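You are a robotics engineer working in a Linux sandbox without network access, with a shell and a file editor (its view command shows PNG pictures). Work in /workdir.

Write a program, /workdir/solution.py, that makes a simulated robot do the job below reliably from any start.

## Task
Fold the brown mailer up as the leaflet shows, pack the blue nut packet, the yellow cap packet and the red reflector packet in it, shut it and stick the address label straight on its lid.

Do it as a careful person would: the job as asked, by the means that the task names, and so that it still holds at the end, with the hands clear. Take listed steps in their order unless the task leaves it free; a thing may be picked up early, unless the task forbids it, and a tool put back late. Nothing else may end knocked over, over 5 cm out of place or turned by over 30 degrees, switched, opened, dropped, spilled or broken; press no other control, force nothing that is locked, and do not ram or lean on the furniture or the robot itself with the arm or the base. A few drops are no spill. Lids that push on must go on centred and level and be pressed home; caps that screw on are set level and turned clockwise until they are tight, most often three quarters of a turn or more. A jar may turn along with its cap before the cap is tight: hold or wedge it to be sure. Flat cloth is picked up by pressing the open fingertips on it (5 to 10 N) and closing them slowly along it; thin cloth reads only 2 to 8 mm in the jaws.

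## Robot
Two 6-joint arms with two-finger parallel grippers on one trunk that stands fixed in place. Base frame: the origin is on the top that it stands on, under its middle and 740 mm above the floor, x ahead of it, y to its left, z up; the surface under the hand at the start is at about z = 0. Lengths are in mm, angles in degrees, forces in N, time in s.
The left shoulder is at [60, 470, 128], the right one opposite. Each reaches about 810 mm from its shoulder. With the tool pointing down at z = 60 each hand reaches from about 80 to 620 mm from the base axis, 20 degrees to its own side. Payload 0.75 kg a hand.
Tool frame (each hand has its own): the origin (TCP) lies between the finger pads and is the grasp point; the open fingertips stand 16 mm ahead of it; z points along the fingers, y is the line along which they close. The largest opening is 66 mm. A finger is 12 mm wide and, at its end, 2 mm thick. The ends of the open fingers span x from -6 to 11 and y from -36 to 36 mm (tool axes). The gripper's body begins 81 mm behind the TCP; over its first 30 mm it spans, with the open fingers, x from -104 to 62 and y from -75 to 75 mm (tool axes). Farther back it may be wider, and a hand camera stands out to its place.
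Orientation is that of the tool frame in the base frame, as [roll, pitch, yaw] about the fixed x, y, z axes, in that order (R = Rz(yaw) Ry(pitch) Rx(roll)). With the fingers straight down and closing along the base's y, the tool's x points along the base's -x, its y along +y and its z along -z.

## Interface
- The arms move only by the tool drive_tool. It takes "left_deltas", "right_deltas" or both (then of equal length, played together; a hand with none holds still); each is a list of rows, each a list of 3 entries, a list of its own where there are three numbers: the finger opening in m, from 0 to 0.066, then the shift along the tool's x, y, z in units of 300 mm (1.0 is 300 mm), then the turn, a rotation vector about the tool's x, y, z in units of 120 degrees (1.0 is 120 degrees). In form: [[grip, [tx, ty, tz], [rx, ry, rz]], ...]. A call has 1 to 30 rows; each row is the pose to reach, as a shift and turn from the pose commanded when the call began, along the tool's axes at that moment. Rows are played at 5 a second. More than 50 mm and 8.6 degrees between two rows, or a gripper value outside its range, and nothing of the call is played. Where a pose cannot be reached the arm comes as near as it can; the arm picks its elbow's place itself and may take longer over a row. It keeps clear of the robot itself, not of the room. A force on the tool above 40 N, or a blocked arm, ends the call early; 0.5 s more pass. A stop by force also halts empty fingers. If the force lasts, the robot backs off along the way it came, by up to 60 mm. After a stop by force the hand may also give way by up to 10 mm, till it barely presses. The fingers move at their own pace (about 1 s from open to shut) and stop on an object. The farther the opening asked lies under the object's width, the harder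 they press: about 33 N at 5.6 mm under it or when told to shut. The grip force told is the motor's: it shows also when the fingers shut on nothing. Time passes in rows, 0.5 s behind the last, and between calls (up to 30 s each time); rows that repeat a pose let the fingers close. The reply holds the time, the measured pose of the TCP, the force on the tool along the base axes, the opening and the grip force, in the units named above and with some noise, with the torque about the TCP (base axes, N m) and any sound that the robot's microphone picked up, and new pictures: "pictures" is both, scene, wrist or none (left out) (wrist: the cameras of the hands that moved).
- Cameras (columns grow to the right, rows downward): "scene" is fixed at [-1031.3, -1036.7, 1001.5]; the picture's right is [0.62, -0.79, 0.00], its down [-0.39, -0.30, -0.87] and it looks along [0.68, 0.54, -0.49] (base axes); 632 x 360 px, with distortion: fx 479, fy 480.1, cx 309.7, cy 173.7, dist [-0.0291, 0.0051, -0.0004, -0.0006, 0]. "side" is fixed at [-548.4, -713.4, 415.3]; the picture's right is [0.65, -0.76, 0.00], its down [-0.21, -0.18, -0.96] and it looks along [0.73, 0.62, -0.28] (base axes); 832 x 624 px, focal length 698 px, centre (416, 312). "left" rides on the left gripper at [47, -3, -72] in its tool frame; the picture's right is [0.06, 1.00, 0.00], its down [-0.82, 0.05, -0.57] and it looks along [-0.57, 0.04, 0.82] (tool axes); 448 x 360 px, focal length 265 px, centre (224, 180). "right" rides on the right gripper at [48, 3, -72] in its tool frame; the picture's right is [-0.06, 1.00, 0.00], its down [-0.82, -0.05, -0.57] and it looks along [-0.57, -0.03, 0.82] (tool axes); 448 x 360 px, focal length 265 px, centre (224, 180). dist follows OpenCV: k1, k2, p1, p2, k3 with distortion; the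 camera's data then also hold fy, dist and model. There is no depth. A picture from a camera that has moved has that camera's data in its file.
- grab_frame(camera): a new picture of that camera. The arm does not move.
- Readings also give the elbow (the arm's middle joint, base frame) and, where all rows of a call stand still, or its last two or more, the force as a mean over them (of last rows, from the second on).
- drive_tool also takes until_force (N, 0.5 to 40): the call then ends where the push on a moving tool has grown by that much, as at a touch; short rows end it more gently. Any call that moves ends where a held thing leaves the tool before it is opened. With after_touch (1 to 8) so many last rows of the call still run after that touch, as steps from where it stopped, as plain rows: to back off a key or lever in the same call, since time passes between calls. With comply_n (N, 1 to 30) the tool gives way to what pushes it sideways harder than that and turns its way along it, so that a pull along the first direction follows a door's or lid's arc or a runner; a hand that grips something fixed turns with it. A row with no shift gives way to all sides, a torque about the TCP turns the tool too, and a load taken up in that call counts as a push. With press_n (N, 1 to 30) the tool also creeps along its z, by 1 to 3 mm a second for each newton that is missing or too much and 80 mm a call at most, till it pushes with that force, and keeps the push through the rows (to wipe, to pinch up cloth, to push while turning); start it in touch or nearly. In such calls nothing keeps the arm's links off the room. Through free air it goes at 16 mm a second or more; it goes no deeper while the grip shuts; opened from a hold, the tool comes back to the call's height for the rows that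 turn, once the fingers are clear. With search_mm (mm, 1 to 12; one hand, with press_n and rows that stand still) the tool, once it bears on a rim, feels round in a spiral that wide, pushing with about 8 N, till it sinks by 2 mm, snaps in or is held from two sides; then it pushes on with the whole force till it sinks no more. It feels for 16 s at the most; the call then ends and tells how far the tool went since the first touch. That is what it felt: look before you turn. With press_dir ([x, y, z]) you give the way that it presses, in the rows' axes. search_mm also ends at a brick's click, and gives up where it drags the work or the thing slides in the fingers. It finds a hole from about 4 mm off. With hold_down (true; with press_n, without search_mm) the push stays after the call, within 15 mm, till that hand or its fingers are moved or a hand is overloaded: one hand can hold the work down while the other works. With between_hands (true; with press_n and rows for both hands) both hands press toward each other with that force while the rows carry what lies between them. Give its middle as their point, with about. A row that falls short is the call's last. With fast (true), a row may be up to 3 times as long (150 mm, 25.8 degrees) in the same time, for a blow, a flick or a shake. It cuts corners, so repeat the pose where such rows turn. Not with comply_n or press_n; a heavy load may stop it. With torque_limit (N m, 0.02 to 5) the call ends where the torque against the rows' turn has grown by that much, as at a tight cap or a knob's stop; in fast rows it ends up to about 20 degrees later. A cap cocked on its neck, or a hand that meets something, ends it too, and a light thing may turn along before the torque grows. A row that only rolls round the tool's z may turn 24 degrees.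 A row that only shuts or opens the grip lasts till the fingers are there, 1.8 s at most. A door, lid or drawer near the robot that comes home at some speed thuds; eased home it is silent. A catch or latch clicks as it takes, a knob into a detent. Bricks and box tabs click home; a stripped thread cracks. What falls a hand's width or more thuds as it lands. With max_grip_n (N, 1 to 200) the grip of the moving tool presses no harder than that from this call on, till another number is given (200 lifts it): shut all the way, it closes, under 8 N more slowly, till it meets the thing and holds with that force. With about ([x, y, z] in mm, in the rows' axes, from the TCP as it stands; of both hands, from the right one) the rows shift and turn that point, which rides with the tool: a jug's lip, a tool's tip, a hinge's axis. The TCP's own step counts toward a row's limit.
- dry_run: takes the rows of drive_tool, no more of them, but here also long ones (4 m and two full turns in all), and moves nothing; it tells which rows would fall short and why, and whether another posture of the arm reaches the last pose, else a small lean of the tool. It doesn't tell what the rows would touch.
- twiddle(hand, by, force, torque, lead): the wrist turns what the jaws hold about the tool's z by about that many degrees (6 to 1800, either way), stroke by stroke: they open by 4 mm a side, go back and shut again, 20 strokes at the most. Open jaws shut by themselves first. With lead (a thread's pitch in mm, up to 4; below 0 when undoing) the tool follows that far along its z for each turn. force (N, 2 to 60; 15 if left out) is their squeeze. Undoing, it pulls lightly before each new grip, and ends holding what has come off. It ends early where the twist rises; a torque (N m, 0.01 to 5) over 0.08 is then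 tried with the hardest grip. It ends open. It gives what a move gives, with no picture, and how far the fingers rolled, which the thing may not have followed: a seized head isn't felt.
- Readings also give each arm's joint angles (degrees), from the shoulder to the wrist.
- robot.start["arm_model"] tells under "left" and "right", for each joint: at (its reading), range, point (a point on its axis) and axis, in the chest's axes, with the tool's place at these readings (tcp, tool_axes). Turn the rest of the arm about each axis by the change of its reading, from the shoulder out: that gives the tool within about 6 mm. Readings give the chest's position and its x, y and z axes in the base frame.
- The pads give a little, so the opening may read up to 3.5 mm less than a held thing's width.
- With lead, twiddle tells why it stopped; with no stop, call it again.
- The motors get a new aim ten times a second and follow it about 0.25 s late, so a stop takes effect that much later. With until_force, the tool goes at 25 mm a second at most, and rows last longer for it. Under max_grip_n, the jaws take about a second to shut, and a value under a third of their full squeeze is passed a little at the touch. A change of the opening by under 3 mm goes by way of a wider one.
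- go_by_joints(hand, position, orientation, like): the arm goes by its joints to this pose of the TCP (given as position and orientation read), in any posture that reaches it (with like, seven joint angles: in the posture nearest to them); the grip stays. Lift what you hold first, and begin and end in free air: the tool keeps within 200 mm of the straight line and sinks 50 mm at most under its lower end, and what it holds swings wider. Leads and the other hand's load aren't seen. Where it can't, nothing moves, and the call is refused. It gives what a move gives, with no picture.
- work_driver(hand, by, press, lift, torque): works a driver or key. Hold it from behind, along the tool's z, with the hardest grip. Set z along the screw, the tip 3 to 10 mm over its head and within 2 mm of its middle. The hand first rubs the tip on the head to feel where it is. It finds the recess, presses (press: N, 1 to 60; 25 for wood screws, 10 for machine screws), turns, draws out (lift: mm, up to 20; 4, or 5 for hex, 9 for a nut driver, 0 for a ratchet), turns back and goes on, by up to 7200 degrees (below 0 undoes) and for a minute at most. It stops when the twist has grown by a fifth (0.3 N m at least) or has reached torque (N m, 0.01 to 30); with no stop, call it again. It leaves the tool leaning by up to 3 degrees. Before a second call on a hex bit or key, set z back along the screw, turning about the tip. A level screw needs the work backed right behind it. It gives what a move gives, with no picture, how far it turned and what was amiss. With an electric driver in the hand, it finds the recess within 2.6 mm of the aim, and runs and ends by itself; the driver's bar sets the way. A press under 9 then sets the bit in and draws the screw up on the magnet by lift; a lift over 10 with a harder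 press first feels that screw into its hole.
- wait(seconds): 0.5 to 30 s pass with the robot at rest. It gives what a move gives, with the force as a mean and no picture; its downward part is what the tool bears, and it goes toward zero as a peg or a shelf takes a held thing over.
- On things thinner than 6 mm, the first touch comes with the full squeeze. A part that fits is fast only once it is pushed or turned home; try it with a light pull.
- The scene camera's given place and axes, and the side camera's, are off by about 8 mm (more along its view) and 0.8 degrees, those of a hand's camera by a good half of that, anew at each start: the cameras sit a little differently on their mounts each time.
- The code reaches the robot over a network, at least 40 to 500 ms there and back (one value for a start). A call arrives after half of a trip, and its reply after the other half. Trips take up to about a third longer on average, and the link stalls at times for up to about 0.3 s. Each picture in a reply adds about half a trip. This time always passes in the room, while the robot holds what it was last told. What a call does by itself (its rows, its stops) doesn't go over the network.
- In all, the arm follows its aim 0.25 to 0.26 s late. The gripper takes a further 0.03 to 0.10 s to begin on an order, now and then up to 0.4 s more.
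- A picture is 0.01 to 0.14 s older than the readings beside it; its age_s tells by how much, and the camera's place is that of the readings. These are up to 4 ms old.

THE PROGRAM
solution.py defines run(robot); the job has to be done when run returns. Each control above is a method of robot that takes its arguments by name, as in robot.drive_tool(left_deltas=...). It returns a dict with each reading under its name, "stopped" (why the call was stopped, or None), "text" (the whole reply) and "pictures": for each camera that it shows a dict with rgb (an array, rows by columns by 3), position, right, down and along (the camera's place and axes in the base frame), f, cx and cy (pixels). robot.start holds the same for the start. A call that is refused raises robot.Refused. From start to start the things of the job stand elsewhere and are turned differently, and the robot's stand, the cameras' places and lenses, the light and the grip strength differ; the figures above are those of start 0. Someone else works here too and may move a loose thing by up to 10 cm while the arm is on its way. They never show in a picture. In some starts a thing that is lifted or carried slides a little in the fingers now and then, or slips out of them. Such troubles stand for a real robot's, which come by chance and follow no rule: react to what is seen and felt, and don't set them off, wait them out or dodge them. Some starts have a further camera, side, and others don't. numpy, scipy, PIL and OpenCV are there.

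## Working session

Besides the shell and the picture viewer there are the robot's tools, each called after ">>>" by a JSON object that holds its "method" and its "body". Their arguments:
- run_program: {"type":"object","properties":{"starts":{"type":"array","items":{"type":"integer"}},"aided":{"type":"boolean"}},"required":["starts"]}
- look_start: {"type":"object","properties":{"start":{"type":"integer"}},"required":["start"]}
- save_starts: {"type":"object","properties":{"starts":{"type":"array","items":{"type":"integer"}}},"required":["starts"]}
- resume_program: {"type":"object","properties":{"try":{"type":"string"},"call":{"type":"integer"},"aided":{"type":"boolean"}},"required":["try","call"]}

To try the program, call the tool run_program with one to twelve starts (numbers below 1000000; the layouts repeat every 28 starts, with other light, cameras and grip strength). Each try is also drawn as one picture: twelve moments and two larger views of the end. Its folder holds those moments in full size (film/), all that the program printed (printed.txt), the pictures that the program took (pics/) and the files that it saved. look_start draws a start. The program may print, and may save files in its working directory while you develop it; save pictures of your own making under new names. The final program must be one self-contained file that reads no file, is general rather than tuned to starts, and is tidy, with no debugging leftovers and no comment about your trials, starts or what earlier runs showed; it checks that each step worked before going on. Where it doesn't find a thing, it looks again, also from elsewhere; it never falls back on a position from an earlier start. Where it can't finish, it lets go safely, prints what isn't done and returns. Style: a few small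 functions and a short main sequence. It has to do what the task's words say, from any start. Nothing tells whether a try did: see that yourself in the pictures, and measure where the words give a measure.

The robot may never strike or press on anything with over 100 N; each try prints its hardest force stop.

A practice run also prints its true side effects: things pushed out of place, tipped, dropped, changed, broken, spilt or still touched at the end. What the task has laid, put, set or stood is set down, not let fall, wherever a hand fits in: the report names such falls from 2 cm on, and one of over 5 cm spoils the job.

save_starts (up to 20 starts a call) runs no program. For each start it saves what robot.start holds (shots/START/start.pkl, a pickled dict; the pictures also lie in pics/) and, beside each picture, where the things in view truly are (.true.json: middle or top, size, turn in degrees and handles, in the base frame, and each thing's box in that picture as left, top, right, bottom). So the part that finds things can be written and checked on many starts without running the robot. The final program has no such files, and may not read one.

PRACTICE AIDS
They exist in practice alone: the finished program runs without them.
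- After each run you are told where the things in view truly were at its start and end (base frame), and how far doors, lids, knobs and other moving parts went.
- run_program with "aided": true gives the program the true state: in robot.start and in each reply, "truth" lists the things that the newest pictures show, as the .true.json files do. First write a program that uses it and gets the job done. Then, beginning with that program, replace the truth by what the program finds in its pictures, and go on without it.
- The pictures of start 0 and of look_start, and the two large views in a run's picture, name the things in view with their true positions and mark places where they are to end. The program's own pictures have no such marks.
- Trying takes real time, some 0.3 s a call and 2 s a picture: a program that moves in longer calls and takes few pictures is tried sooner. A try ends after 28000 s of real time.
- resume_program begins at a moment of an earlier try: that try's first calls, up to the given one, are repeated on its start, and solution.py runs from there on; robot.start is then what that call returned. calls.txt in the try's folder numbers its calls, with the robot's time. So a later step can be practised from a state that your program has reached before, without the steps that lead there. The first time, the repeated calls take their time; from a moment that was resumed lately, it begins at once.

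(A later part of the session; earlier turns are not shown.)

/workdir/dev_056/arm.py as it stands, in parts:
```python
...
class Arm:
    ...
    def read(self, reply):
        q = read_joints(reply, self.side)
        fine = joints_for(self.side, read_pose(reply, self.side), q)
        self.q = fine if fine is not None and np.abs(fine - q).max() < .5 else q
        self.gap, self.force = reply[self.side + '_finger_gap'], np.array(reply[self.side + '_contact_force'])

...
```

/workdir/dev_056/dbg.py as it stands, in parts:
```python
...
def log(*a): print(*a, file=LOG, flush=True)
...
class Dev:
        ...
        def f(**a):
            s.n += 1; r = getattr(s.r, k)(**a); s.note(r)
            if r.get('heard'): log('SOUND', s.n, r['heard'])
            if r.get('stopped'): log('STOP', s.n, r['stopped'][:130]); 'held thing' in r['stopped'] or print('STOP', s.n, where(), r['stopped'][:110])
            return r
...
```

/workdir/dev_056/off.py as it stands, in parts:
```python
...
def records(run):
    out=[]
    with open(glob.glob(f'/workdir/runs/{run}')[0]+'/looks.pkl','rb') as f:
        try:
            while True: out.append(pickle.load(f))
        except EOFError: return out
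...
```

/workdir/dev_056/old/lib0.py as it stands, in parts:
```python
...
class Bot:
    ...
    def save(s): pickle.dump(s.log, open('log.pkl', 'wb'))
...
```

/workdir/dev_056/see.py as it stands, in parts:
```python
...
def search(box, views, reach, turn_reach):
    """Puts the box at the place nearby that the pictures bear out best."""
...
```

```bash
cd /workdir; echo 119; awk '/== blue packet/,/== red packet/' runs/056_start119/log.txt | cut -c1-210 | head -70
```

```text
119
== blue packet 295
296 travel:835<peer<locate t=616 box=[227 55 -1]t0 R[-141 -330 250] e[1 -3 5] F[1 3 2] g=66.0 
297 FOLLOW follow:1721<spot<locate blu True [34.4 -173.1 27.2 4.2 0.0] err=[3.4 1.9 -0.8 0.2] tilt 0
298 travel:835<take_packet<pack t=620 box=[227 55 -1]t0 R[-187 -229 80] e[-1 2 2] F[0 0 1] g=60.0 
299 FOLLOW follow:1721<take_packet<pack blu True [34.6 -174.7 28.5 4.8 0.0] err=[3.6 0.3 0.5 0.8] tilt 0
300 take_packet:1449<pack t=622 box=[227 55 -1]t0 R[-186 -233 41] e[-1 0 -0] F[0 1 1] g=60.0 
301 take_packet:1450<pack t=624 box=[227 55 -1]t0 R[-186 -233 20] e[0 0 0] F[0 1 2] g=60.0 
302 take_packet:1451<pack t=626 box=[227 55 -1]t0 R[-186 -234 19] e[0 -1 -1] F[0 1 6] g=45.8 
303 pack:1471 t=628 box=[227 55 -1]t0 R[-185 -233 49] e[1 0 -0] F[-1 0 -3] g=45.6 
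305 travel:835<pack t=637 box=[227 55 -1]t0 R[-19 -42 108] e[2 1 -0] F[0 0 -0] g=45.6 
306 LOOK pack:1473 l ok 271/1.00 0.2s err=[4.4 2.6 1.1] Louter=94(90) Rtop=83(77) Rinner=97(102)
307 pack:1475 t=640 box=[227 56 -1]t0 R[6 -50 27] e[0 1 -1] F[1 1 1] g=44.2 
308 pack:1476 t=642 box=[227 55 -1]t0 R[6 -50 19] e[0 0 3] F[0 1 7] g=44.2 
309 pack:1477 t=645 box=[227 55 -1]t0 R[-24 -43 106] e[-4 0 -2] F[0 0 -3] g=52.2 
310 FOLLOW follow:1721<pack blu False [234.4 2.1 19.5 -179.9 0.0] err=[27.4 -0.9 0.5 0.1] tilt 0
311 travel:835<peer<locate t=649 box=[227 55 -1]t0 R[-42 -107 244] e[-1 1 -1] F[2 6 2] g=66.0 
312 FOLLOW follow:1721<spot<locate blu True [210.1 5.8 17.3 1.0 0.0] err=[3.1 2.8 -1.7 1.0] tilt 0
313 travel:835<watch<inspect t=652 box=[227 55 -1]t0 R[-15 -177 269] e[-3 0 -1] F[2 4 2] g=66.0 
314 watch:877<inspect t=653 box=[227 55 -1]t0 R[-14 -177 269] e[-2 -1 -0] F[0 2 0] g=66.0 
315 LOOK inspect:885 lr ok 613/0.97 0.2s err=[3.1 2.5 0.6] Louter=95(90) Rtop=83(77) Rinner=97(102)
316 travel:835<peer<locate t=657 box=[227 55 -1]t0 R[-142 -322 248] e[0 4 3] F[-1 2 1] g=66.0 
318 travel:835<peer<locate t=661 box=[227 55 -1]t0 R[-107 -189 244] e[3 -4 -2] F[-1 -3 -2] g=66.0 
320 travel:835<peer<locate t=664 box=[227 55 -1]t0 R[-38 -77 246] e[2 -2 1] F[-1 -6 -3] g=66.0 
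321 FOLLOW follow:1721<spot<locate blu True [207.6 3.8 26.9 2.5 0.0] err=[0.6 0.8 7.9 2.5] tilt 0
322 travel:835<take_packet<pack t=668 box=[228 55 -1]t13 R[-18 -49 82] e[-1 3 4] F[0 1 6] g=60.0 lid=9 tuck=69
323 FOLLOW follow:1721<take_packet<pack blu True [213.0 3.2 30.0 0.7 -0.0] err=[1.0 0.2 -6.0 0.7] tilt 14
324 take_packet:1449<pack t=670 box=[228 54 1]t20 R[-2 -43 66] e[10 7 23] F[5 6 22] g=59.5 lid=11 tuck=84
STOP 325 stopped in row 6 (right hand): the force on the tool passed its limit at 42 N (the readings are from after the stop); the commande
325 take_packet:1449<pack t=672 box=[227 53 1]t20 R[2 -40 65] e[0 0 0] F[0 1 3] g=60.0 lid=8 tuck=86
326 withdraw:1590 t=673 box=[224 52 2]t19 R[4 -40 67] e[0 -1 2] F[0 1 0] g=66.0 lid=6 tuck=75
327 withdraw:1593 t=674 box=[223 52 2]t0 R[13 -51 131] e[-1 -2 8] F[0 0 -3] g=66.0 lid=1 tuck=39
328 travel:835<watch<inspect t=678 box=[226 54 0]t0 R[-12 -178 274] e[2 -3 5] F[2 4 2] g=66.0 lid=3 tuck=37
329 watch:877<inspect t=678 box=[226 54 0]t0 R[-13 -177 273] e[1 -2 4] F[2 2 2] g=66.0 
330 LOOK inspect:885 lr ok 613/0.89 613/0.89 0.4s err=[3.4 1.6 0.3] front=94(91) tuck=24(37) Louter=96(90) Rtop=83(77) Rinner=97(102)
331 travel:835<peer<locate t=682 box=[226 54 0]t0 R[-150 -323 246] e[-3 1 1] F[0 2 1] g=66.0 
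333 travel:835<peer<locate t=686 box=[226 54 0]t0 R[-113 -179 250] e[-1 3 5] F[0 -2 -2] g=66.0 
335 travel:835<peer<locate t=689 box=[226 54 0]t0 R[-40 -77 245] e[1 -2 -0] F[-1 -5 -3] g=66.0 
336 FOLLOW follow:1721<spot<locate blu True [211.6 1.9 26.6 1.6 0.0] err=[1.6 0.9 7.6 1.6] tilt 0
337 travel:835<take_packet<pack t=694 box=[227 54 0]t10 R[-12 -52 84] e[1 0 6] F[-1 0 4] g=60.0 lid=5 tuck=92
338 FOLLOW follow:1721<take_packet<pack blu True [214.8 1.9 28.3 0.5 0.0] err=[0.8 0.9 -3.7 0.5] tilt 10
339 take_packet:1449<pack t=696 box=[228 53 1]t16 R[2 -44 62] e[13 6 20] F[5 4 23] g=59.5 lid=8 tuck=116
STOP 340 stopped in row 6 (right hand): the force on the tool passed its limit at 40 N (the readings are from after the stop); the commande
340 take_packet:1449<pack t=698 box=[224 51 3]t16 R[4 -43 61] e[0 0 0] F[0 2 4] g=60.0 
341 withdraw:1590 t=699 box=[222 49 4]t16 R[6 -41 63] e[1 1 2] F[0 -2 0] g=66.0 tuck=114
342 withdraw:1593 t=700 box=[229 53 0]t4 R[13 -53 124] e[3 1 5] F[0 1 -2] g=66.0 lid=2 tuck=55
343 travel:835<watch<inspect t=704 box=[246 57 -8]t0 R[-10 -183 273] e[-1 -1 4] F[1 4 1] g=66.0 tuck=53
344 watch:877<inspect t=704 box=[246 57 -8]t0 R[-10 -185 272] e[-1 -2 3] F[1 3 2] g=66.0 
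345 LOOK inspect:885 lr ok 593/0.84 593/0.84 0.6s err=[4.6 2.3 0.8] tuck=30(53) Louter=95(90) Router=87(90) Rtop=83(77) Rinner=97(102)
== red packet 345
```

```bash
cd /workdir; echo 115; awk '/== red packet/,/== yellow packet/' runs/056_start115/log.txt | cut -c1-170 | head -30; echo 118;  awk '/== yellow packet/,/== right wing/' runs/056_start118/log.txt | cut -c1-170 | head -30; cat dev/off.py; grep -h "FOLLOW follow:1721<pack" runs/056_start*/log.txt | cut -c24-140
```

```text
115
== red packet 378
379 travel:835<peer<locate t=831 box=[230 59 0]t0 R[-143 -334 244] e[0 0 -1] F[1 2 1] g=66.0 
380 FOLLOW follow:1721<spot<locate red True [154.8 -215.8 27.4 74.3 0.0] err=[-0.2 1.2 -0.6 0.3] tilt 0
381 travel:835<take_packet<pack t=835 box=[230 59 0]t0 R[-76 -271 81] e[-2 1 3] F[0 1 2] g=55.0 
382 FOLLOW follow:1721<take_packet<pack red True [154.2 -216.3 27.8 74.2 0.0] err=[-0.8 0.7 -0.2 0.2] tilt 0
383 take_packet:1449<pack t=838 box=[230 59 0]t0 R[-75 -274 42] e[0 -2 1] F[-1 0 1] g=55.0 
384 take_packet:1450<pack t=839 box=[230 59 0]t0 R[-75 -274 20] e[0 -1 1] F[0 1 2] g=55.0 
385 take_packet:1451<pack t=842 box=[230 59 0]t0 R[-75 -274 18] e[0 -1 -1] F[0 1 8] g=38.9 
386 pack:1471 t=843 box=[230 59 0]t0 R[-75 -273 47] e[0 -1 -2] F[0 -1 -2] g=38.9 
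387 travel:835<pack t=849 box=[230 59 0]t0 R[-29 48 104] e[-3 0 -3] F[0 1 2] g=38.9 
388 LOOK pack:1473 l ok 258/0.98 0.2s err=[-0.2 0.2 -0.2] front=93(90) Louter=95(90) Rtop=83(80)
STOP 389 stopped in row 6 (right hand): the held thing left the tool; the commanded pose is now the measured one
389 pack:1475 t=853 box=[230 59 0]t0 R[1 55 25] e[0 0 0] F[0 1 -2] g=10.8 
390 withdraw:1590 t=855 box=[230 59 0]t0 R[1 55 25] e[0 0 0] F[1 0 -1] g=31.0 
391 withdraw:1593 t=856 box=[230 59 0]t0 R[-11 37 77] e[-1 -1 -4] F[2 6 -1] g=31.0 
392 travel:835<watch<inspect t=860 box=[230 59 0]t0 R[-11 -184 267] e[0 0 -1] F[2 4 1] g=31.0 
393 watch:877<inspect t=862 box=[230 59 0]t0 R[-11 -184 267] e[0 0 -1] F[1 3 2] g=66.0 
394 LOOK inspect:885 lr ok 542/0.96 0.3s err=[-0.8 0.1 -0.4] front=93(90) Louter=95(90) Rtop=83(80)
395 travel:835<peer<locate t=866 box=[230 59 0]t0 R[-143 -334 245] e[0 0 -0] F[0 1 1] g=66.0 
396 FOLLOW follow:1721<spot<locate red True [226.8 114.5 26.7 1.3 0.0] err=[-3.2 -6.5 7.7 2.3] tilt 0
397 travel:835<watch<inspect t=871 box=[230 59 0]t0 R[-11 -184 269] e[0 0 2] F[-1 -2 -2] g=66.0 
398 watch:877<inspect t=872 box=[230 59 0]t0 R[-11 -183 270] e[0 1 2] F[-1 -2 -0] g=66.0 
399 LOOK inspect:885 lr ok 546/0.95 0.3s err=[-1.0 0.1 -0.3] front=93(90) Louter=95(90) Rtop=83(80)
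== yellow packet 399
118
== yellow packet 312
313 travel:835<peer<locate t=711 box=[235 56 0]t0 R[-153 -315 236] e[1 0 1] F[0 1 1] g=66.0 
314 FOLLOW follow:1721<spot<locate yel True [54.0 -244.6 27.2 -7.0 0.0] err=[-1.0 0.4 -0.8 0.0] tilt 0
315 travel:835<take_packet<pack t=716 box=[235 56 0]t0 R[-177 -301 79] e[1 0 0] F[1 0 1] g=60.9 
316 FOLLOW follow:1721<take_packet<pack yel True [54.1 -245.5 28.1 -7.0 0.0] err=[-0.9 -0.5 0.1 -0.0] tilt 0
317 take_packet:1449<pack t=719 box=[235 56 0]t0 R[-177 -303 42] e[1 -1 1] F[1 1 1] g=60.9 
318 take_packet:1450<pack t=720 box=[235 56 0]t0 R[-178 -301 19] e[0 1 0] F[1 0 1] g=60.9 
319 take_packet:1451<pack t=723 box=[235 56 0]t0 R[-178 -301 19] e[0 1 -0] F[0 0 4] g=45.6 
320 pack:1471 t=724 box=[235 56 0]t0 R[-178 -302 47] e[0 0 -2] F[0 1 -2] g=45.6 
SOUND 321 thud
STOP 321 stopped in row 10 (right hand): the held thing left the tool; the commanded pose is now the measured one
321 travel:835<pack t=727 box=[235 56 0]t0 R[-165 -271 131] e[0 0 0] F[0 3 0] g=8.1 
322 withdraw:1590 t=729 box=[235 56 0]t0 R[-165 -271 131] e[0 0 -0] F[0 3 0] g=30.0 
323 withdraw:1593 t=730 box=[235 56 0]t0 R[-156 -279 188] e[0 -2 -2] F[0 0 -1] g=30.0 
324 travel:835<watch<inspect t=733 box=[235 56 0]t0 R[-15 -170 263] e[2 -3 -1] F[0 -2 -2] g=30.0 
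325 watch:877<inspect t=735 box=[235 56 0]t0 R[-14 -169 264] e[3 -2 -0] F[-2 -3 -2] g=66.0 
326 LOOK inspect:885 lr ok 620/0.96 0.3s err=[-0.8 -0.7 -0.4] front=94(91) Louter=96(90) Rtop=83(80)
327 travel:835<peer<locate t=739 box=[235 56 0]t0 R[-155 -317 233] e[-1 -2 -2] F[1 2 1] g=66.0 
328 FOLLOW follow:1721<spot<locate yel True [54.4 -244.0 27.2 -6.1 0.0] err=[-0.6 0.0 -0.8 -0.1] tilt 0
329 travel:835<take_packet<pack t=744 box=[235 56 0]t0 R[-178 -300 78] e[0 0 -1] F[0 0 1] g=60.9 
330 FOLLOW follow:1721<take_packet<pack yel True [53.8 -244.4 28.0 -6.1 0.0] err=[-1.2 -0.4 0.0 -0.1] tilt 0
331 take_packet:1449<pack t=747 box=[235 56 0]t0 R[-177 -301 42] e[1 -1 1] F[1 1 2] g=60.9 
332 take_packet:1450<pack t=748 box=[235 56 0]t0 R[-179 -301 20] e[-1 0 1] F[0 0 1] g=60.9 
333 take_packet:1451<pack t=751 box=[235 56 0]t0 R[-178 -301 19] e[0 0 0] F[0 0 5] g=45.3 
334 pack:1471 t=752 box=[235 56 0]t0 R[-178 -301 48] e[0 -1 -1] F[0 0 -3] g=45.3 
336 travel:835<pack t=762 box=[235 56 0]t0 R[-29 2 102] e[-3 2 -1] F[-1 -2 -0] g=45.3 
337 LOOK pack:1473 l ok 265/0.99 0.2s err=[-0.7 -0.6 -0.2] front=94(91) Louter=95(90) Rtop=83(80)
338 pack:1475 t=766 box=[235 56 0]t0 R[-1 -1 21] e[-1 0 -1] F[0 0 1] g=45.3 
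339 pack:1476 t=767 box=[235 56 0]t0 R[-1 0 11] e[0 0 1] F[0 0 7] g=45.3 
340 pack:1477 t=770 box=[235 56 0]t0 R[-29 0 98] e[-3 1 -5] F[0 0 -2] g=53.4 
"""offline helpers"""
import pickle,json,time,sys,glob,os
from PIL import Image
for f in('geo','box','see','arm','hands'): exec(open(f'/workdir/dev/{f}.py').read())
np.set_printoptions(precision=2,suppress=True,linewidth=170)
def pic(f):
    p=json.load(open(f[:-4]+'.json')); p['rgb']=np.array(Image.open(f).convert('RGB')); return p
def draw(views,box,out='/workdir/pics/m.png',cols=4,scale=1.,reach=2):
    ims=[]
    for v in views:
        im=cv2.resize(np.clip(v.colour-4,0,255).astype(np.uint8),None,fx=scale,fy=scale,interpolation=cv2.INTER_CUBIC)
        _,px,n=outline(v,box); hit=~np.isnan(find_falls(v.warm,v.light,px,n,reach,.22))
        for p,h in zip(px,hit): cv2.circle(im,tuple(np.round((p+.5)*scale-.5).astype(int)),1,(0,255,0) if h else (255,0,0),-1)
        ims.append(im)
    h,w=max(i.shape[0] for i in ims),max(i.shape[1] for i in ims); cols=min(cols,len(ims))
    W=np.zeros((h*((len(ims)+cols-1)//cols),w*cols,3),np.uint8)
    for k,i in enumerate(ims): W[k//cols*h:k//cols*h+i.shape[0],k%cols*w:k%cols*w+i.shape[1]]=i
    Image.fromarray(W).save(out)
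def records(run):
    out=[]
    with open(glob.glob(f'/workdir/runs/{run}')[0]+'/looks.pkl','rb') as f:
        try:
            while True: out.append(pickle.load(f))
        except EOFError: return out
def restore(r):
    arms={}
    for h,(o,s,m,w,*st) in r['cal'].items():
        a=arms[h]=Arm.__new__(Arm); a.side,a.offsets,a.seat,a.mount,a.white=h,o.copy(),s.copy(),m,w; a.stand=st[0].copy() if st else np.zeros(6)
    views=[]
    for p,h,q,g,n in r['views']:
        a=arms[h]; a.q,a.gap=q,g; views.append(View({**p,'rgb':cv2.imdecode(p['rgb'],1)},a))
    box=Box()
    if r['prior']: box.__dict__.update(pickle.loads(pickle.dumps(r['prior'])))
    return arms,views,box
def tplace(r):
    m=r['truth']['base']; return np.array([*m['centre'][:2],(m['yaw']+180)%180-90])
def tangles(r): return {k:t['now'] for k,t in r['truth'].items() if 'now' in t}
pack blu True [235.2 4.4 16.1 179.6 0.0] err=[1.2 -1.6 -2.9 0.6] tilt 0
pack red True [236.9 118.4 19.9 179.1 0.0] err=[1.9 -1.6 0.9 0.1] tilt 0
pack yel True [236.4 61.6 20.5 179.6 0.0] err=[2.4 -0.4 1.5 0.6] tilt 0
pack blu True [236.2 1.9 15.5 180.0 0.0] err=[-2.8 0.9 -3.5 0.0] tilt 0
pack red True [238.5 114.8 15.4 178.7 0.0] err=[-2.5 3.8 -3.6 0.7] tilt 0
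pack yel True [237.9 56.6 19.2 178.9 -0.0] err=[-2.1 1.6 0.2 -0.1] tilt 0
pack blu True [234.3 4.7 16.5 179.6 0.0] err=[-0.7 0.7 -2.5 0.6] tilt 0
pack yel True [231.1 61.6 19.7 179.9 0.0] err=[-0.9 1.6 0.7 -0.1] tilt 0
pack blu True [234.8 2.4 15.4 -180.4 -0.0] err=[1.8 1.4 -3.6 0.6] tilt 0
pack red True [235.8 112.7 20.5 -180.5 0.0] err=[2.8 2.7 1.5 0.5] tilt 0
pack yel True [233.5 57.1 21.8 -180.4 -0.0] err=[2.5 3.1 2.8 -0.4] tilt 0
pack blu True [239.0 2.7 15.5 -180.7 0.0] err=[4.0 0.7 -3.5 1.3] tilt 0
pack red True [238.5 112.9 19.3 -180.5 0.0] err=[3.5 1.9 0.3 0.5] tilt 0
pack yel True [238.2 57.8 19.9 -180.8 0.0] err=[4.2 1.8 0.9 0.2] tilt 0
pack blu True [237.4 1.9 16.3 178.9 -0.0] err=[-0.6 -1.1 -2.7 -0.1] tilt 0
pack red True [235.6 110.7 20.3 180.9 0.0] err=[-1.4 0.7 1.3 -0.1] tilt 0
pack yel True [237.1 56.6 22.3 179.2 0.0] err=[-0.9 0.6 3.3 -0.8] tilt 0
pack blu False [234.4 2.1 19.5 -179.9 0.0] err=[27.4 -0.9 0.5 0.1] tilt 0
pack red True [256.8 119.3 19.4 169.0 0.0] err=[1.8 2.3 0.4 1.0] tilt 0
pack yel True [253.0 60.3 20.4 172.6 -0.0] err=[2.0 1.3 1.4 0.6] tilt 0
pack blu True [236.1 0.4 15.4 179.1 -0.0] err=[0.1 -2.6 -3.6 0.1] tilt 0
pack red True [238.4 109.1 19.4 180.2 -0.0] err=[-0.6 -0.9 0.4 -0.8] tilt 0
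pack yel True [240.2 55.5 20.8 178.2 -0.0] err=[0.2 -1.5 1.8 -0.8] tilt 0
pack blu True [235.8 0.6 15.0 -179.4 -0.0] err=[0.8 -3.4 -4.0 -0.4] tilt 0
pack red True [235.4 113.0 19.0 -180.6 0.0] err=[3.4 -2.0 -0.0 -0.6] tilt 0
pack yel True [235.5 55.3 20.9 -180.2 -0.0] err=[2.5 -2.7 1.9 -0.2] tilt 0
pack blu True [234.4 7.2 16.6 179.1 0.0] err=[4.4 5.2 -2.4 1.1] tilt 0
pack red True [235.5 116.2 21.9 179.5 -0.0] err=[3.5 5.2 2.9 0.5] tilt 0
pack yel True [234.6 61.2 21.6 179.9 -0.0] err=[4.6 6.2 2.6 0.9] tilt 0
```

```bash
cd /workdir; cat > /tmp/a.py <<'P'
exec(open('/workdir/dev/off.py').read())
R=records('056_start119')
for r in R:
    if 296<=r['n']<=312:
        t=r['truth'].get('blue_nut_packet'); print(r['n'],r['kind'],r['where'],'blue_nut_packet' in r['fresh'],{k:v for k,v in t.items() if k in('centre','yaw','tilt')}, r['truth']['base']['centre'])
        if r['n'] in(306,310,312):
            for p,h,q,g,n in r['views']: Image.fromarray(cv2.imdecode(p['rgb'],1)).save(f'/tmp/v{n}.png')
ims=[Image.open(f'/tmp/v{n}.png') for n in (306,310,312)]
W=Image.new('RGB',(448*3,360))
for i,m in enumerate(ims): W.paste(m,(448*i,0))
W.save('/workdir/pics/m.png')
P
python3 /tmp/a.py; cat runs/056_start119/printed.txt | head; ls runs/056_start119
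```

```text
297 follow keep:1700<follow<spot True {'centre': [31.0, -175.0, 20.0], 'yaw': 4.0, 'tilt': 0} [227.0, 55.0, 2.0]
299 follow keep:1700<follow<take_packet True {'centre': [31.0, -175.0, 20.0], 'yaw': 4.0, 'tilt': 0} [227.0, 55.0, 2.0]
306 look keep:1700<pack True {'centre': [177.0, 15.0, 108.0], 'yaw': 175.0, 'tilt': 14} [227.0, 55.0, 2.0]
310 follow keep:1700<follow<pack True {'centre': [207.0, 3.0, 11.0], 'yaw': 180.0, 'tilt': 0} [227.0, 55.0, 2.0]
312 follow keep:1700<follow<spot True {'centre': [207.0, 3.0, 11.0], 'yaw': 180.0, 'tilt': 0} [227.0, 55.0, 2.0]
STOP 325 take_packet:1449<pack stopped in row 6 (right hand): the force on the tool passed its limit at 42 N (the readings are from after the
blue packet: stopped in row 6 (right hand): the force on the tool passed its limit at 42 N (the readings are from after the stop); the commanded pose is now the measured one
STOP 340 take_packet:1449<pack stopped in row 6 (right hand): the force on the tool passed its limit at 40 N (the readings are from after the
blue packet: stopped in row 6 (right hand): the force on the tool passed its limit at 40 N (the readings are from after the stop); the commanded pose is now the measured one
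FAILED blue packet
done 14 ['label'] cpu 31
calls.txt
film
film.png
log.txt
looks.pkl
marks.pkl
pics
printed.txt
solution.py
```

View /workdir/pics/m.png

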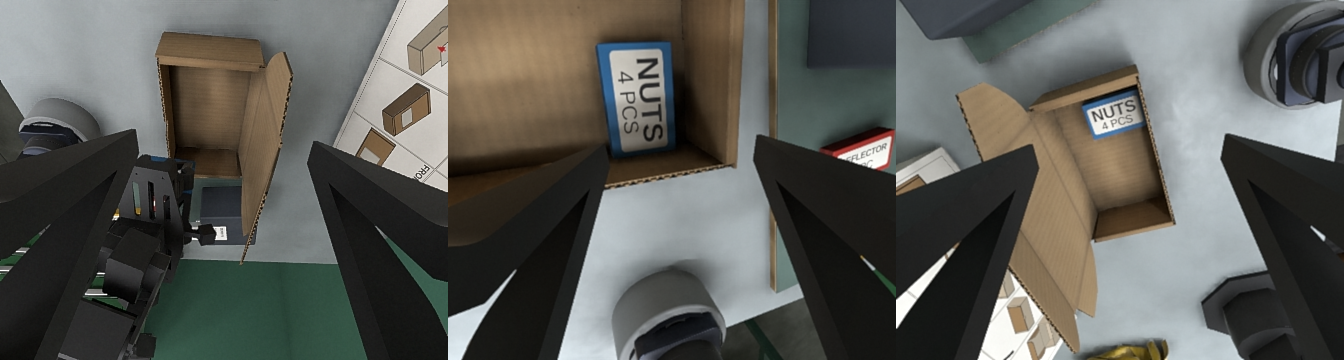

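```bash
cd /workdir; awk '/== right wall/,0' runs/056_start122/log.txt | cut -c1-215 | head -75
```

```text
== right wall 207
208 travel:835<approach<pinch t=446 box=[211 164 -1]t0 L[81 152 73] e[1 0 -2] F[1 0 1] g=55.9 
209 LOOK approach:894<pinch<grab_back lr ok 536/0.93 536/0.93 0.4s err=[-0.0 0.6 1.1] 
210 pinch:908<grab_back<right_wall t=449 box=[211 164 -1]t0 L[69 78 44] e[-2 0 -1] F[0 -1 1] g=55.9 
211 pinch:909<grab_back<right_wall t=452 box=[207 161 1]t0 L[75 78 44] e[-2 0 -1] F[-1 2 6] g=2.7 back=64
212 raise_side:1184<side_wall<right_wall t=455 box=[210 199 0]t9 L[71 84 66] e[-2 0 -1] F[-2 -1 0] g=1.9 back=67 Louter=2
213 travel:835<raise_side<side_wall t=458 box=[210 199 0]t9 R[-12 -210 59] e[2 -5 1] F[0 0 1] g=66.1 
214 raise_side:1186<side_wall<right_wall t=460 box=[210 166 -1]t9 L[70 85 65] e[-2 0 -2] F[0 1 -1] g=1.9 R[-10 -177 55] e[1 -4 -3] F[-1 -2 0] g=66.1 
215 raise_side:1188<side_wall<right_wall t=463 box=[209 165 -2]t5 L[71 78 46] e[0 0 1] F[-1 2 2] g=2.3 R[-7 -157 76] e[0 0 -1] F[-1 -4 -1] g=66.1 back=73 Rinner=7 Router=26 Rtop=8
216 raise_side:1189<side_wall<right_wall t=464 box=[209 165 -2]t5 L[72 78 46] e[0 0 1] F[1 1 11] g=2.3 
217 raise_side:1191<side_wall<right_wall t=467 box=[209 164 -1]t0 R[-12 -72 122] e[0 0 -1] F[-1 -5 -1] g=66.1 back=68 Rbackear=87 Rfrontear=88 Router=84
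218 stand_up:1280<side_wall<right_wall t=470 box=[210 165 0]t0 L[53 77 49] e[3 1 1] F[5 0 8] g=3.0 o83.9 t6.1 i5.2 tab(98.82,126.72) f78.8 b92.4 lid=0 Rwing=-6
219 stand_up:1286<side_wall<right_wall t=471 box=[211 164 -1]t0 L[52 78 49] e[-3 0 1] F[-7 4 16] g=3.0 o83.9 t6.2 i5.7 tab(98.18,126.66) f78.8 b92.3 
220 stand_up:1286<side_wall<right_wall t=472 box=[211 164 -1]t0 L[53 77 48] e[-5 -1 1] F[-7 5 16] g=3.0 o83.9 t6.2 i5.7 tab(98.18,126.66) f78.8 b92.0 Rwing=-4
221 stand_up:1286<side_wall<right_wall t=472 box=[213 163 -1]t0 L[53 77 49] e[-4 -1 1] F[-7 4 16] g=3.0 o83.9 t6.0 i5.5 tab(98.63,126.70) f78.8 b91.8 
222 roll_over:1206<side_wall<right_wall t=476 box=[213 163 -1]t0 R[-15 -32 113] e[1 1 2] F[0 -5 1] g=66.1 o83.9 t40.5 i12.5 tab(56.60,106.76) f78.8 b91.3 Rfrontear=92 Rwing=-2
223 roll_over:1207<side_wall<right_wall t=478 box=[213 163 -2]t0 R[-15 -57 92] e[0 2 2] F[1 4 2] g=0.0 o90.3 t42.7 i10.6 tab(44.75,101.06) f78.8 b91.3 Rbackear=90
224 roll_over:1208<side_wall<right_wall t=481 box=[213 163 -2]t0 R[-14 -88 80] e[0 2 1] F[1 5 2] g=66.1 o90.4 t45.8 i10.0 tab(42.81,98.57) f78.8 b91.3 
225 roll_over:1209<side_wall<right_wall t=483 box=[213 163 -2]t0 R[-14 -77 64] e[0 1 1] F[-1 4 1] g=52.1 o89.4 t57.8 i12.4 tab(36.66,85.08) f78.8 b91.3 
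226 close_roll:1227<side_wall<right_wall t=485 box=[213 163 -2]t0 R[-13 -73 56] e[1 1 4] F[-1 -6 2] g=52.1 o90.4 t66.2 i21.0 tab(31.39,65.68) f78.8 b91.3 Rfrontear=96
227 close_roll:1227<side_wall<right_wall t=487 box=[213 163 -2]t0 R[-13 -75 49] e[1 2 5] F[-1 -5 2] g=45.2 o90.4 t70.5 i32.5 tab(32.79,48.76) f78.8 b91.3 
228 close_roll:1227<side_wall<right_wall t=488 box=[213 163 -2]t0 R[-13 -79 44] e[1 2 6] F[-1 -6 4] g=36.9 o90.4 t68.6 i51.8 tab(39.71,32.13) f78.8 b91.3 
229 close_roll:1227<side_wall<right_wall t=490 box=[214 164 -2]t0 R[-14 -88 42] e[1 2 7] F[-1 -9 7] g=19.8 o90.5 t62.5 i90.5 tab(64.70,9.75) f78.8 b91.3 Rfrontear=93
230 close_roll:1228<side_wall<right_wall t=491 box=[214 164 -2]t0 R[-14 -92 39] e[1 0 5] F[-4 -13 8] g=11.8 o90.5 t59.7 i112.6 tab(84.14,4.20) f78.8 b91.3 Rbackear=92 Rfrontear=91
231 lean:1236<work_in<right_wall t=492 box=[214 164 -2]t0 R[-14 -93 39] e[1 0 -1] F[2 6 2] g=8.4 o90.4 t58.3 i120.5 tab(91.02,3.89) f78.8 b91.3 Rbackear=90
232 lean:1236<work_in<right_wall t=494 box=[214 163 -2]t0 R[-13 -91 39] e[1 2 -2] F[3 12 -1] g=10.6 o90.4 t54.6 i121.1 tab(88.01,4.38) f78.8 b91.3 
233 lean:1236<work_in<right_wall t=496 box=[214 163 -1]t0 R[-15 -92 39] e[2 0 -2] F[2 11 21] g=11.0 o90.3 t56.5 i120.0 tab(88.73,4.16) f78.8 b91.3 
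234 lean:1236<work_in<right_wall t=498 box=[214 163 -1]t0 R[-15 -92 30] e[1 0 -6] F[1 4 17] g=10.6 o90.4 t60.0 i119.1 tab(91.24,3.71) f78.8 b91.3 
235 lean:1236<work_in<right_wall t=500 box=[214 163 -1]t0 R[-16 -93 18] e[0 0 -11] F[0 4 14] g=9.1 o90.3 t62.0 i117.6 tab(91.65,3.51) f78.8 b91.3 
236 lean:1236<work_in<right_wall t=502 box=[214 163 -1]t0 R[-17 -93 14] e[0 0 -10] F[1 3 15] g=9.1 o90.3 t63.2 i116.5 tab(91.70,3.39) f81.8 b91.3 
237 lean:1236<work_in<right_wall t=504 box=[214 162 -1]t0 R[-17 -93 10] e[0 0 -8] F[0 -2 17] g=8.7 o90.2 t64.5 i115.4 tab(91.84,3.26) f82.0 b91.3 
238 lean:1236<work_in<right_wall t=506 box=[214 162 -1]t0 R[-17 -93 9] e[0 0 -8] F[-1 -2 11] g=8.7 o90.3 t65.5 i114.4 tab(91.79,3.15) f82.0 b91.3 
239 lean:1236<work_in<right_wall t=507 box=[214 162 -1]t0 R[-17 -93 9] e[-1 0 -9] F[3 12 1] g=8.7 o90.2 t65.3 i114.6 tab(91.80,3.18) f82.1 b91.3 
240 lean:1236<work_in<right_wall t=508 box=[216 160 0]t5 R[-16 -91 27] e[4 -1 -11] F[0 2 -7] g=9.5 o90.2 t64.8 i115.0 tab(91.72,3.23) f82.1 b91.4 
241 lean:1236<work_in<right_wall t=509 box=[216 160 0]t5 R[-16 -91 27] e[4 -1 -11] F[1 0 -4] g=8.7 o90.2 t64.8 i115.1 tab(91.83,3.23) f82.1 b91.4 
242 lean:1236<work_in<right_wall t=512 box=[214 157 0]t1 R[-16 -93 13] e[2 -5 -27] F[3 6 2] g=8.7 o90.2 t64.9 i115.0 tab(91.82,3.22) f82.1 b91.4 
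243 lean:1236<work_in<right_wall t=512 box=[214 157 0]t0 R[-16 -93 10] e[2 -6 -24] F[2 0 7] g=8.7 o90.2 t65.1 i114.8 tab(91.81,3.20) f82.1 b91.4 
244 lean:1236<work_in<right_wall t=514 box=[214 157 0]t0 R[-16 -93 10] e[2 -6 -19] F[2 3 16] g=8.7 o90.2 t65.1 i114.7 tab(91.71,3.20) f82.1 b91.4 
245 lean:1236<work_in<right_wall t=514 box=[214 157 0]t0 R[-16 -93 9] e[2 -6 -15] F[0 0 20] g=8.7 o90.2 t65.4 i114.5 tab(91.80,3.17) f82.1 b91.4 
246 lean:1236<work_in<right_wall t=515 box=[214 157 0]t0 R[-16 -93 6] e[2 -6 -12] F[0 -2 19] g=9.1 o90.2 t65.7 i114.2 tab(91.78,3.14) f82.2 b91.4 
247 lean:1236<work_in<right_wall t=517 box=[214 158 0]t0 R[-16 -93 5] e[2 -5 -12] F[0 -10 9] g=9.1 o90.2 t66.9 i113.1 tab(91.83,3.01) f82.2 b91.4 
248 lean:1236<work_in<right_wall t=518 box=[215 158 0]t0 R[-17 -93 3] e[2 -4 -15] F[3 7 -0] g=9.1 o90.2 t66.0 i113.8 tab(91.66,3.10) f82.2 b91.4 
249 lean:1236<work_in<right_wall t=519 box=[215 159 0]t6 R[-16 -92 23] e[3 -3 -15] F[2 6 -3] g=9.5 o90.2 t65.6 i114.3 tab(91.79,3.15) f82.2 b91.4 
250 lean:1236<work_in<right_wall t=520 box=[215 159 0]t6 R[-16 -92 23] e[3 -3 -15] F[1 4 -2] g=8.7 o90.2 t65.6 i114.3 tab(91.79,3.15) f82.2 b91.4 
251 release:860<right_wall t=523 box=[214 160 -1]t5 L[49 156 78] e[-1 1 -0] F[0 0 -2] g=30.4 
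252 travel:835<pinch<grab_front t=528 box=[214 161 -1]t5 L[-72 90 77] e[0 1 2] F[0 0 2] g=36.5 
253 pinch:908<grab_front<right_wall t=529 box=[214 161 -1]t5 L[-67 74 34] e[-1 0 0] F[0 -1 1] g=36.5 
254 pinch:909<grab_front<right_wall t=531 box=[209 162 0]t4 L[-59 75 33] e[1 1 -1] F[1 0 2] g=2.7 
255 stand_up:1280<right_wall t=532 box=[212 161 -1]t4 L[-59 76 32] e[-1 1 -2] F[-2 3 1] g=2.3 o90.1 t66.7 i113.3 tab(91.84,3.04) f87.2 b91.1 
256 lean:1236<work_in<right_wall t=534 box=[208 158 -2]t6 R[-17 -93 15] e[-8 -4 -25] F[0 9 4] g=8.7 o90.3 t67.3 i112.6 tab(91.71,2.95) f87.7 b91.1 
257 lean:1236<work_in<right_wall t=536 box=[207 158 -2]t6 R[-16 -93 11] e[-8 -4 -24] F[-1 5 7] g=9.1 o90.3 t67.6 i112.4 tab(91.80,2.92) f87.6 b91.1 
258 lean:1236<work_in<right_wall t=537 box=[208 159 -3]t6 R[-16 -94 7] e[-8 -3 -22] F[-1 4 10] g=9.5 o90.3 t67.8 i112.2 tab(91.79,2.90) f88.5 b91.1 
259 lean:1236<work_in<right_wall t=538 box=[209 159 -2]t6 R[-18 -93 5] e[-8 -3 -18] F[-1 2 13] g=9.5 o90.4 t68.0 i112.0 tab(91.78,2.87) f89.1 b91.1 
260 lean:1236<work_in<right_wall t=539 box=[209 160 -2]t7 R[-17 -93 3] e[-7 -3 -15] F[-2 -3 16] g=9.9 o90.4 t68.3 i111.7 tab(91.77,2.83) f89.4 b91.1 
261 lean:1236<work_in<right_wall t=540 box=[212 164 -1]t5 R[-16 -95 6] e[-2 -1 -11] F[-1 -8 7] g=11.8 o90.5 t68.4 i111.6 tab(91.76,2.81) f89.5 b91.1 
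262 lean:1236<work_in<right_wall t=542 box=[211 162 -1]t5 R[-17 -93 6] e[-4 -2 -13] F[-1 3 1] g=9.5 o90.1 t67.7 i112.2 tab(91.69,2.93) f90.1 b91.1 
263 lean:1236<work_in<right_wall t=544 box=[214 161 1]t5 R[-17 -92 34] e[2 -1 -4] F[0 -3 -2] g=9.9 o90.3 t63.1 i116.6 tab(91.70,3.40) f90.1 b91.1 
264 lean:1236<work_in<right_wall t=545 box=[214 161 0]t5 R[-16 -92 35] e[2 -1 -3] F[0 1 0] g=9.1 o90.3 t63.4 i116.4 tab(91.79,3.37) f90.1 b91.1 
265 lean:1236<work_in<right_wall t=547 box=[208 159 -2]t5 R[-17 -94 14] e[-8 -3 -26] F[-1 6 4] g=9.1 o90.2 t64.4 i115.5 tab(91.85,3.27) f88.2 b82.1 
266 lean:1236<work_in<right_wall t=548 box=[208 159 -2]t6 R[-17 -94 11] e[-8 -4 -23] F[0 5 8] g=9.1 o90.3 t64.6 i115.3 tab(91.83,3.24) f87.2 b82.1 
267 lean:1236<work_in<right_wall t=549 box=[208 159 -2]t5 R[-17 -93 7] e[-8 -3 -22] F[0 4 8] g=9.1 o90.3 t64.7 i115.1 tab(91.72,3.23) f88.6 b82.1 
268 lean:1236<work_in<right_wall t=550 box=[209 159 -2]t6 R[-18 -93 5] e[-8 -3 -19] F[-1 3 12] g=9.5 o90.4 t65.0 i114.8 tab(91.71,3.19) f90.1 b82.1 
269 lean:1236<work_in<right_wall t=551 box=[209 160 -2]t6 R[-17 -93 4] e[-7 -3 -14] F[-1 1 16] g=9.5 o90.4 t65.2 i114.6 tab(91.70,3.17) f90.4 b82.1 
270 lean:1236<work_in<right_wall t=552 box=[213 164 -1]t5 R[-16 -95 6] e[-1 -1 -11] F[-2 -9 8] g=11.8 o90.5 t65.5 i114.3 tab(91.68,3.12) f90.5 b82.2 
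271 lean:1236<work_in<right_wall t=554 box=[211 163 -1]t5 R[-17 -94 5] e[-3 -2 -14] F[1 4 0] g=9.5 o90.2 t64.9 i114.9 tab(91.72,3.22) f90.7 b82.2 
272 lean:1236<work_in<right_wall t=556 box=[214 161 0]t5 R[-16 -92 36] e[2 -1 -2] F[2 4 -2] g=10.3 o90.2 t64.0 i115.6 tab(91.55,3.32) f90.7 b82.2 
273 lean:1236<work_in<right_wall t=557 box=[213 160 0]t5 R[-16 -91 36] e[1 -2 -2] F[-2 -7 0] g=9.1 o90.2 t64.7 i115.1 tab(91.73,3.24) f90.7 b82.2 
274 press_home:1266<right_wall t=559 box=[212 158 0]t9 R[-13 -87 104] e[3 1 -4] F[2 5 1] g=26.2 o54.9 t37.9 i69.7 tab(74.28,74.54) f86.0 b82.2 Ltop=2 Rbackear=85 Rfrontear=86
275 press_home:1268<right_wall t=561 box=[209 159 -2]t10 R[-8 -89 78] e[1 0 1] F[-1 -6 1] g=0.0 o56.3 t40.1 i72.8 tab(70.95,68.51) f83.3 b82.2 Rbackear=95 Rfrontear=84
276 press_home:1269<right_wall t=564 box=[212 163 -1]t6 R[-20 -91 65] e[-5 3 2] F[0 -2 25] g=0.0 o61.7 t39.8 i72.9 tab(64.82,65.88) f91.8 b82.2 Rbackear=108 Rfrontear=88
277 press_home:1270<right_wall t=567 box=[212 163 -1]t6 R[-13 -91 106] e[2 2 -2] F[1 6 1] g=0.0 o51.7 t37.9 i69.9 tab(78.32,75.55) f92.0 b82.2 Rbackear=85
278 release:860<right_wall t=569 box=[213 161 -2]t0 L[-58 100 109] e[0 -1 -1] F[0 0 -2] g=30.0 front=79 Louter=0 lid=3 Rfrontear=84
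279 travel:835<watch<inspect t=572 box=[213 161 -2]t0 L[20 177 264] e[1 1 -1] F[-1 1 -2] g=30.0 back=69
280 watch:877<inspect t=573 box=[213 161 -2]t0 L[20 177 264] e[2 1 -1] F[-1 0 -1] g=66.1 
281 travel:835<watch<inspect t=577 box=[213 161 -2]t0 R[4 -163 258] e[1 2 -1] F[1 6 2] g=0.0 
```

```bash
cd /workdir; cat runs/056_start114/log.txt | cut -c1-200; ls runs/056_start114/pics; for s in 112 113 115 116 117 118 119 120 121 123; do echo $s $(grep -E "^==|SOUND" runs/056_start$s/log.txt | sed 's/== //; s/SOUND //; s/click, click/cc/' | tr '\n' ';'); done
```

```text
2 travel:835<watch<tour t=5 box=[106 217 1]t0 L[110 135 255] e[3 1 3] F[3 -2 2] g=66.0 
3 watch:877<tour<survey t=6 box=[106 217 1]t0 L[108 135 253] e[1 1 1] F[2 -1 1] g=66.0 
000_left.json
000_left.png
000_right.json
000_right.png
000_scene.json
000_scene.png
000_side.json
000_side.png
001_scene.json
001_scene.png
112 front wall 33;back wall 73;right ears 104;right wall 133;202 cc;left ears 209;left wall 237;266 cc;blue packet 279;red packet 297;yellow packet 314;right wing 332;left wing 357;tuck flap 382;lid 403;label 419;
113 front wall 33;back wall 76;right ears 108;right wall 137;191 cc;left ears 199;left wall 227;253 cc;blue packet 269;red packet 287;yellow packet 304;right wing 322;left wing 347;tuck flap 372;lid 393;label 409;
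115 front wall 33;back wall 137;right ears 187;right wall 216;274 cc;left ears 287;left wall 315;347 cc;blue packet 360;red packet 378;yellow packet 399;right wing 417;left wing 442;tuck flap 467;lid 488;label 504;
116 front wall 33;back wall 89;right ears 120;right wall 149;207 cc;left ears 220;left wall 248;274 cc;blue packet 290;red packet 308;yellow packet 325;right wing 343;left wing 368;tuck flap 393;lid 414;label 430;
117 front wall 33;back wall 76;right ears 110;right wall 139;193 cc;left ears 201;left wall 229;260 cc;blue packet 271;red packet 289;yellow packet 306;right wing 324;left wing 349;tuck flap 374;lid 395;label 411;
118 front wall 33;back wall 76;right ears 111;right wall 140;192 cc;left ears 202;left wall 230;256 cc;blue packet 272;red packet 290;yellow packet 312;321 thud;right wing 344;left wing 369;tuck flap 394;lid 415;label 431;
119 front wall 33;back wall 86;right ears 121;right wall 150;218 cc;left ears 225;left wall 253;279 cc;blue packet 295;red packet 345;yellow packet 362;right wing 380;left wing 405;tuck flap 430;lid 450;label 466;
120 front wall 33;back wall 91;right ears 125;right wall 154;180 cc;left ears 192;left wall 220;246 cc;blue packet 262;red packet 280;yellow packet 297;right wing 315;left wing 340;tuck flap 365;lid 386;label 402;
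121 front wall 33;back wall 84;right ears 118;right wall 147;216 cc;left ears 223;left wall 251;280 cc;blue packet 293;red packet 311;yellow packet 328;right wing 346;left wing 371;tuck flap 396;lid 417;label 433;
123 front wall 33;back wall 103;right ears 136;right wall 165;229 cc;left ears 237;left wall 265;291 cc;blue packet 307;red packet 325;yellow packet 342;right wing 360;left wing 385;tuck flap 410;lid 431;label 447;
```

```bash
cd /workdir; cat > dev/roll.py <<'P'
import sys,re,glob
for d in sorted(glob.glob('/workdir/runs/'+sys.argv[1])):
    L=open(d+'/log.txt').read().split('== '+(sys.argv[2] if len(sys.argv)>2 else 'right wall'))
    if len(L)<2: continue
    out=[];last=None
    for l in L[1].split('==')[0].split('\n'):
        if 'SOUND' in l: out.append('CLICK' if 'click' in l else l[6:]); continue
        m=re.search(r'^\d+ (\w+):\d+(<\w+)?.*\]t(\d+) .* t([\d.]+) i[\d.]+ tab\S+ f([\d.]+) b([\d.]+)',l)
        if not m: continue
        fn=m[1] if m[1]!='lean' else 'W'
        s=f"{float(m[4]):.0f}" if fn not in('stand_up','roll_over','gather') else ''
        fb=f"(f{float(m[5]):.0f} b{float(m[6]):.1f}{' T'+m[3] if int(m[3])>1 else ''})"
        if fn!=last: out.append('|'+fn[:5]); 
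        if fn in('roll_over',): last=fn; continue
        key=(round(float(m[5])/3),round(float(m[6])/1.5),int(m[3])>1)
        out.append(s+(fb if key!=globals().get('k0') or fn=='stand_up' else '')); k0=key; last=fn
    print(d[-3:],' '.join(x for x in out if x)[:900])
P
python3 dev/roll.py '056_*'; echo; python3 dev/roll.py '056_start11[2-5]' 'left wall'
```

```text
112 |stand (f82 b92.4) (f82 b91.8) (f82 b91.7) (f82 b91.7) |roll_ |close 68 77 88 90 91 |W 76 67 70 69 69(f84 b91.4) 70 70 70 70 69(f84 b91.4 T5) 69 69 69(f84 b91.4) 69 69 69 70 69 69(f84 b91.4 T6) 69 |stand (f88 b91.4 T3) |W 70 70 71(f89 b91.4 T7) 72 73 73 73 73(f91 b82.9 T4) 74 76 76 77 77 78 78 78 78 78 |press 78(f83 b83.2 T10) 78 CLICK 82(f91 b83.2 T7) 82
113 |stand (f82 b92.4) (f82 b92.4) (f82 b92.2) (f82 b92.1) |roll_ |close 65 71 81 88 88 |W 70 66 69 69 69 70(f83 b91.4) 70 70 70 69(f83 b91.4 T5) 69 69(f83 b91.4) 69 69 69 69 69 69 68(f83 b91.4 T5) 69 |stand (f89 b91.4 T2) |W 72 73 73 75 76 CLICK 80 80 |press 79
115 |stand (f85 b92.4) (f85 b92.3) (f85 b92.3) (f85 b92.3) |roll_ |close 73(f85 b91.3) 84 90 92 92 |W 77 67 70 70 69 70 70 70 70 69(f85 b91.4 T5) 69 69 69(f85 b91.4) 69 69 69 70 69 69(f85 b91.4 T6) 69 |stand (f89 b91.5 T3) |W 70(f88 b91.5 T8) 70 71 72 74(f88 b91.5 T8) 79 80 80 80 CLICK 80 80 80 80 80 81 81 |press 81
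116 |stand (f84 b92.4) (f84 b92.1) (f84 b91.7) (f84 b91.7) |roll_ |close 77 86 92 93 91 |W 77 66 70 70 70 69 70 70 70 69(f84 b91.4 T5) 69 69(f84 b91.4) 69 69 69 70 70 70 69(f85 b91.4 T4) 69 |stand (f90 b91.4 T2) |W 71 72 73 74 76 78 79 78(f91 b83.3 T4) 79(f91 b83.2 T4) CLICK 80(f91 b83.3 T4) 80 80 80 80 81 81 |press 80
117 |stand (f85 b92.4) (f85 b92.3) (f85 b92.1) (f85 b91.9) |roll_ |close 75 87 92 94 95 |W 80 67 69 71 71 71 71 71 70 69(f85 b91.4 T4) 69 69(f85 b91.4) 69 69 69 70 70 70 69(f85 b91.4 T4) 69 |stand (f90 b91.4 T2) |W 72 73 75 75 77 CLICK 80 80 |press 80
118 |stand (f84 b92.4) (f84 b92.4) (f84 b92.0) (f84 b91.9) |roll_ |close 75 84 91 92 92 |W 75 65 70 70 70 69 70 70 70 69(f85 b91.4 T5) 69 69(f85 b91.4) 69 69 69 69 70 69 69(f84 b91.4 T6) 69 |stand (f89 b91.2 T3) |W 78 78 79 CLICK 80 80 80 80 |press 80
119 CLICK
120 |stand (f82 b92.4) (f82 b92.2) (f82 b91.9) |roll_ |close 71 79 87 90 89 |W 73 59 62 CLICK 80 80 80 80(f84 b91.3) 81 81 |press 80
121 |stand (f83 b92.4) (f83 b92.3) (f83 b92.1) (f83 b92.0) |roll_ |close 65 72 81 86 87 |W 72 60 69 70 70 70 70 70 70 69(f84 b91.5 T4) 68 69(f84 b91.5) 69 69 69 69 69 69 68(f84 b91.5 T4) 68 |stand (f89 b91.4 T3) |W 70(f88 b91.4 T5) 70(f89 b91.4 T4) 71 72 73 74 74 73(f91 b82.9 T5) 73 75 75 76 76 77 78 78 76 76 |press 76 76(f88 b83.0 T6) CLICK 82(f91 b83.0 T4) 82
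122 |stand (f79 b92.4) (f79 b92.3) (f79 b92.0) (f79 b91.8) |roll_ |close 66 70 69 62 60 |W 58 55 56 60 62 63(f82 b91.3) 64 66 65 65(f82 b91.4 T5) 65 65(f82 b91.4) 65 65 65 66 67 66 66(f82 b91.4 T6) 66 |stand (f87 b91.1 T4) |W 67 68 68(f88 b91.1 T6) 68 68 68 68 63 63 64(f88 b82.1 T5) 65 65(f89 b82.1 T5) 65 65 66 65 64 65 |press 38(f86 b82.2 T9) 40(f83 b82.2 T10) 40(f92 b82.2 T6) 38 |stand (f79 b90.6) (f79 b90.0) (f79 b89.2) (f79 b88.9) |trave 38 |gathe |close 37 39 46(f79 b89.3) 49 52 |W 54 53 55 59 61 63 64 66(f82 b89.6) 66 64(f82 b91.2 T7) 64 64 64(f82 b90.2) 64 65 66 67 66 65(f82 b91.2 T8) 65 |stand (f86 b91.1 T5) |W 67(f85 b91.1 T10) 66 66 67 67 67 66(f88 b90.3 T8) 62 63 64 64 65 65 65 65 64(f88 b89.6 T8) 63 63 |press 36(f79 b89.6 T14) 39(f82 b89.6 T11) 39(f92 b89.6 T10) 38 |stand (f79 b91.8) (f79 b91.5) (f79 b90.8) (f79 b90.7) |trave 38(f79 b90.9) |gathe |close 36 40 45 48 51 |W 51 51 54
123 |stand (f83 b92.4) (f83 b92.2) (f83 b92.2) (f83 b92.2) (f83 b92.1) |roll_ |close 66 72 80 87 87 |W 73 67 69 70 70 70 70 70 70 69(f83 b91.5 T5) 69 69(f83 b91.5) 69 69 69 69 69 69 68(f83 b91.5 T4) 68 |stand (f89 b91.4 T2) |W 70 70 70 70 74 77 77 76 76 78 78 78 78 79 CLICK 80(f91 b83.3 T3) 80 |press 78

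112 |roll_ |close 81(f91 b83.9) 90 92 89 88 |W 71 56 65 70 70 69 CLICK 80 80 80 |press 79
113 |roll_ |close 80(f91 b90.8) 97 99 97 98 |W 77 62 64 CLICK 81 81 81 81 82 82 |press 82
115 |roll_ |close 81(f90 b89.2) 99 100 99 99 |W 96 95 95 80 69 69 69 69 77 CLICK 80 81 81 |press 81
```

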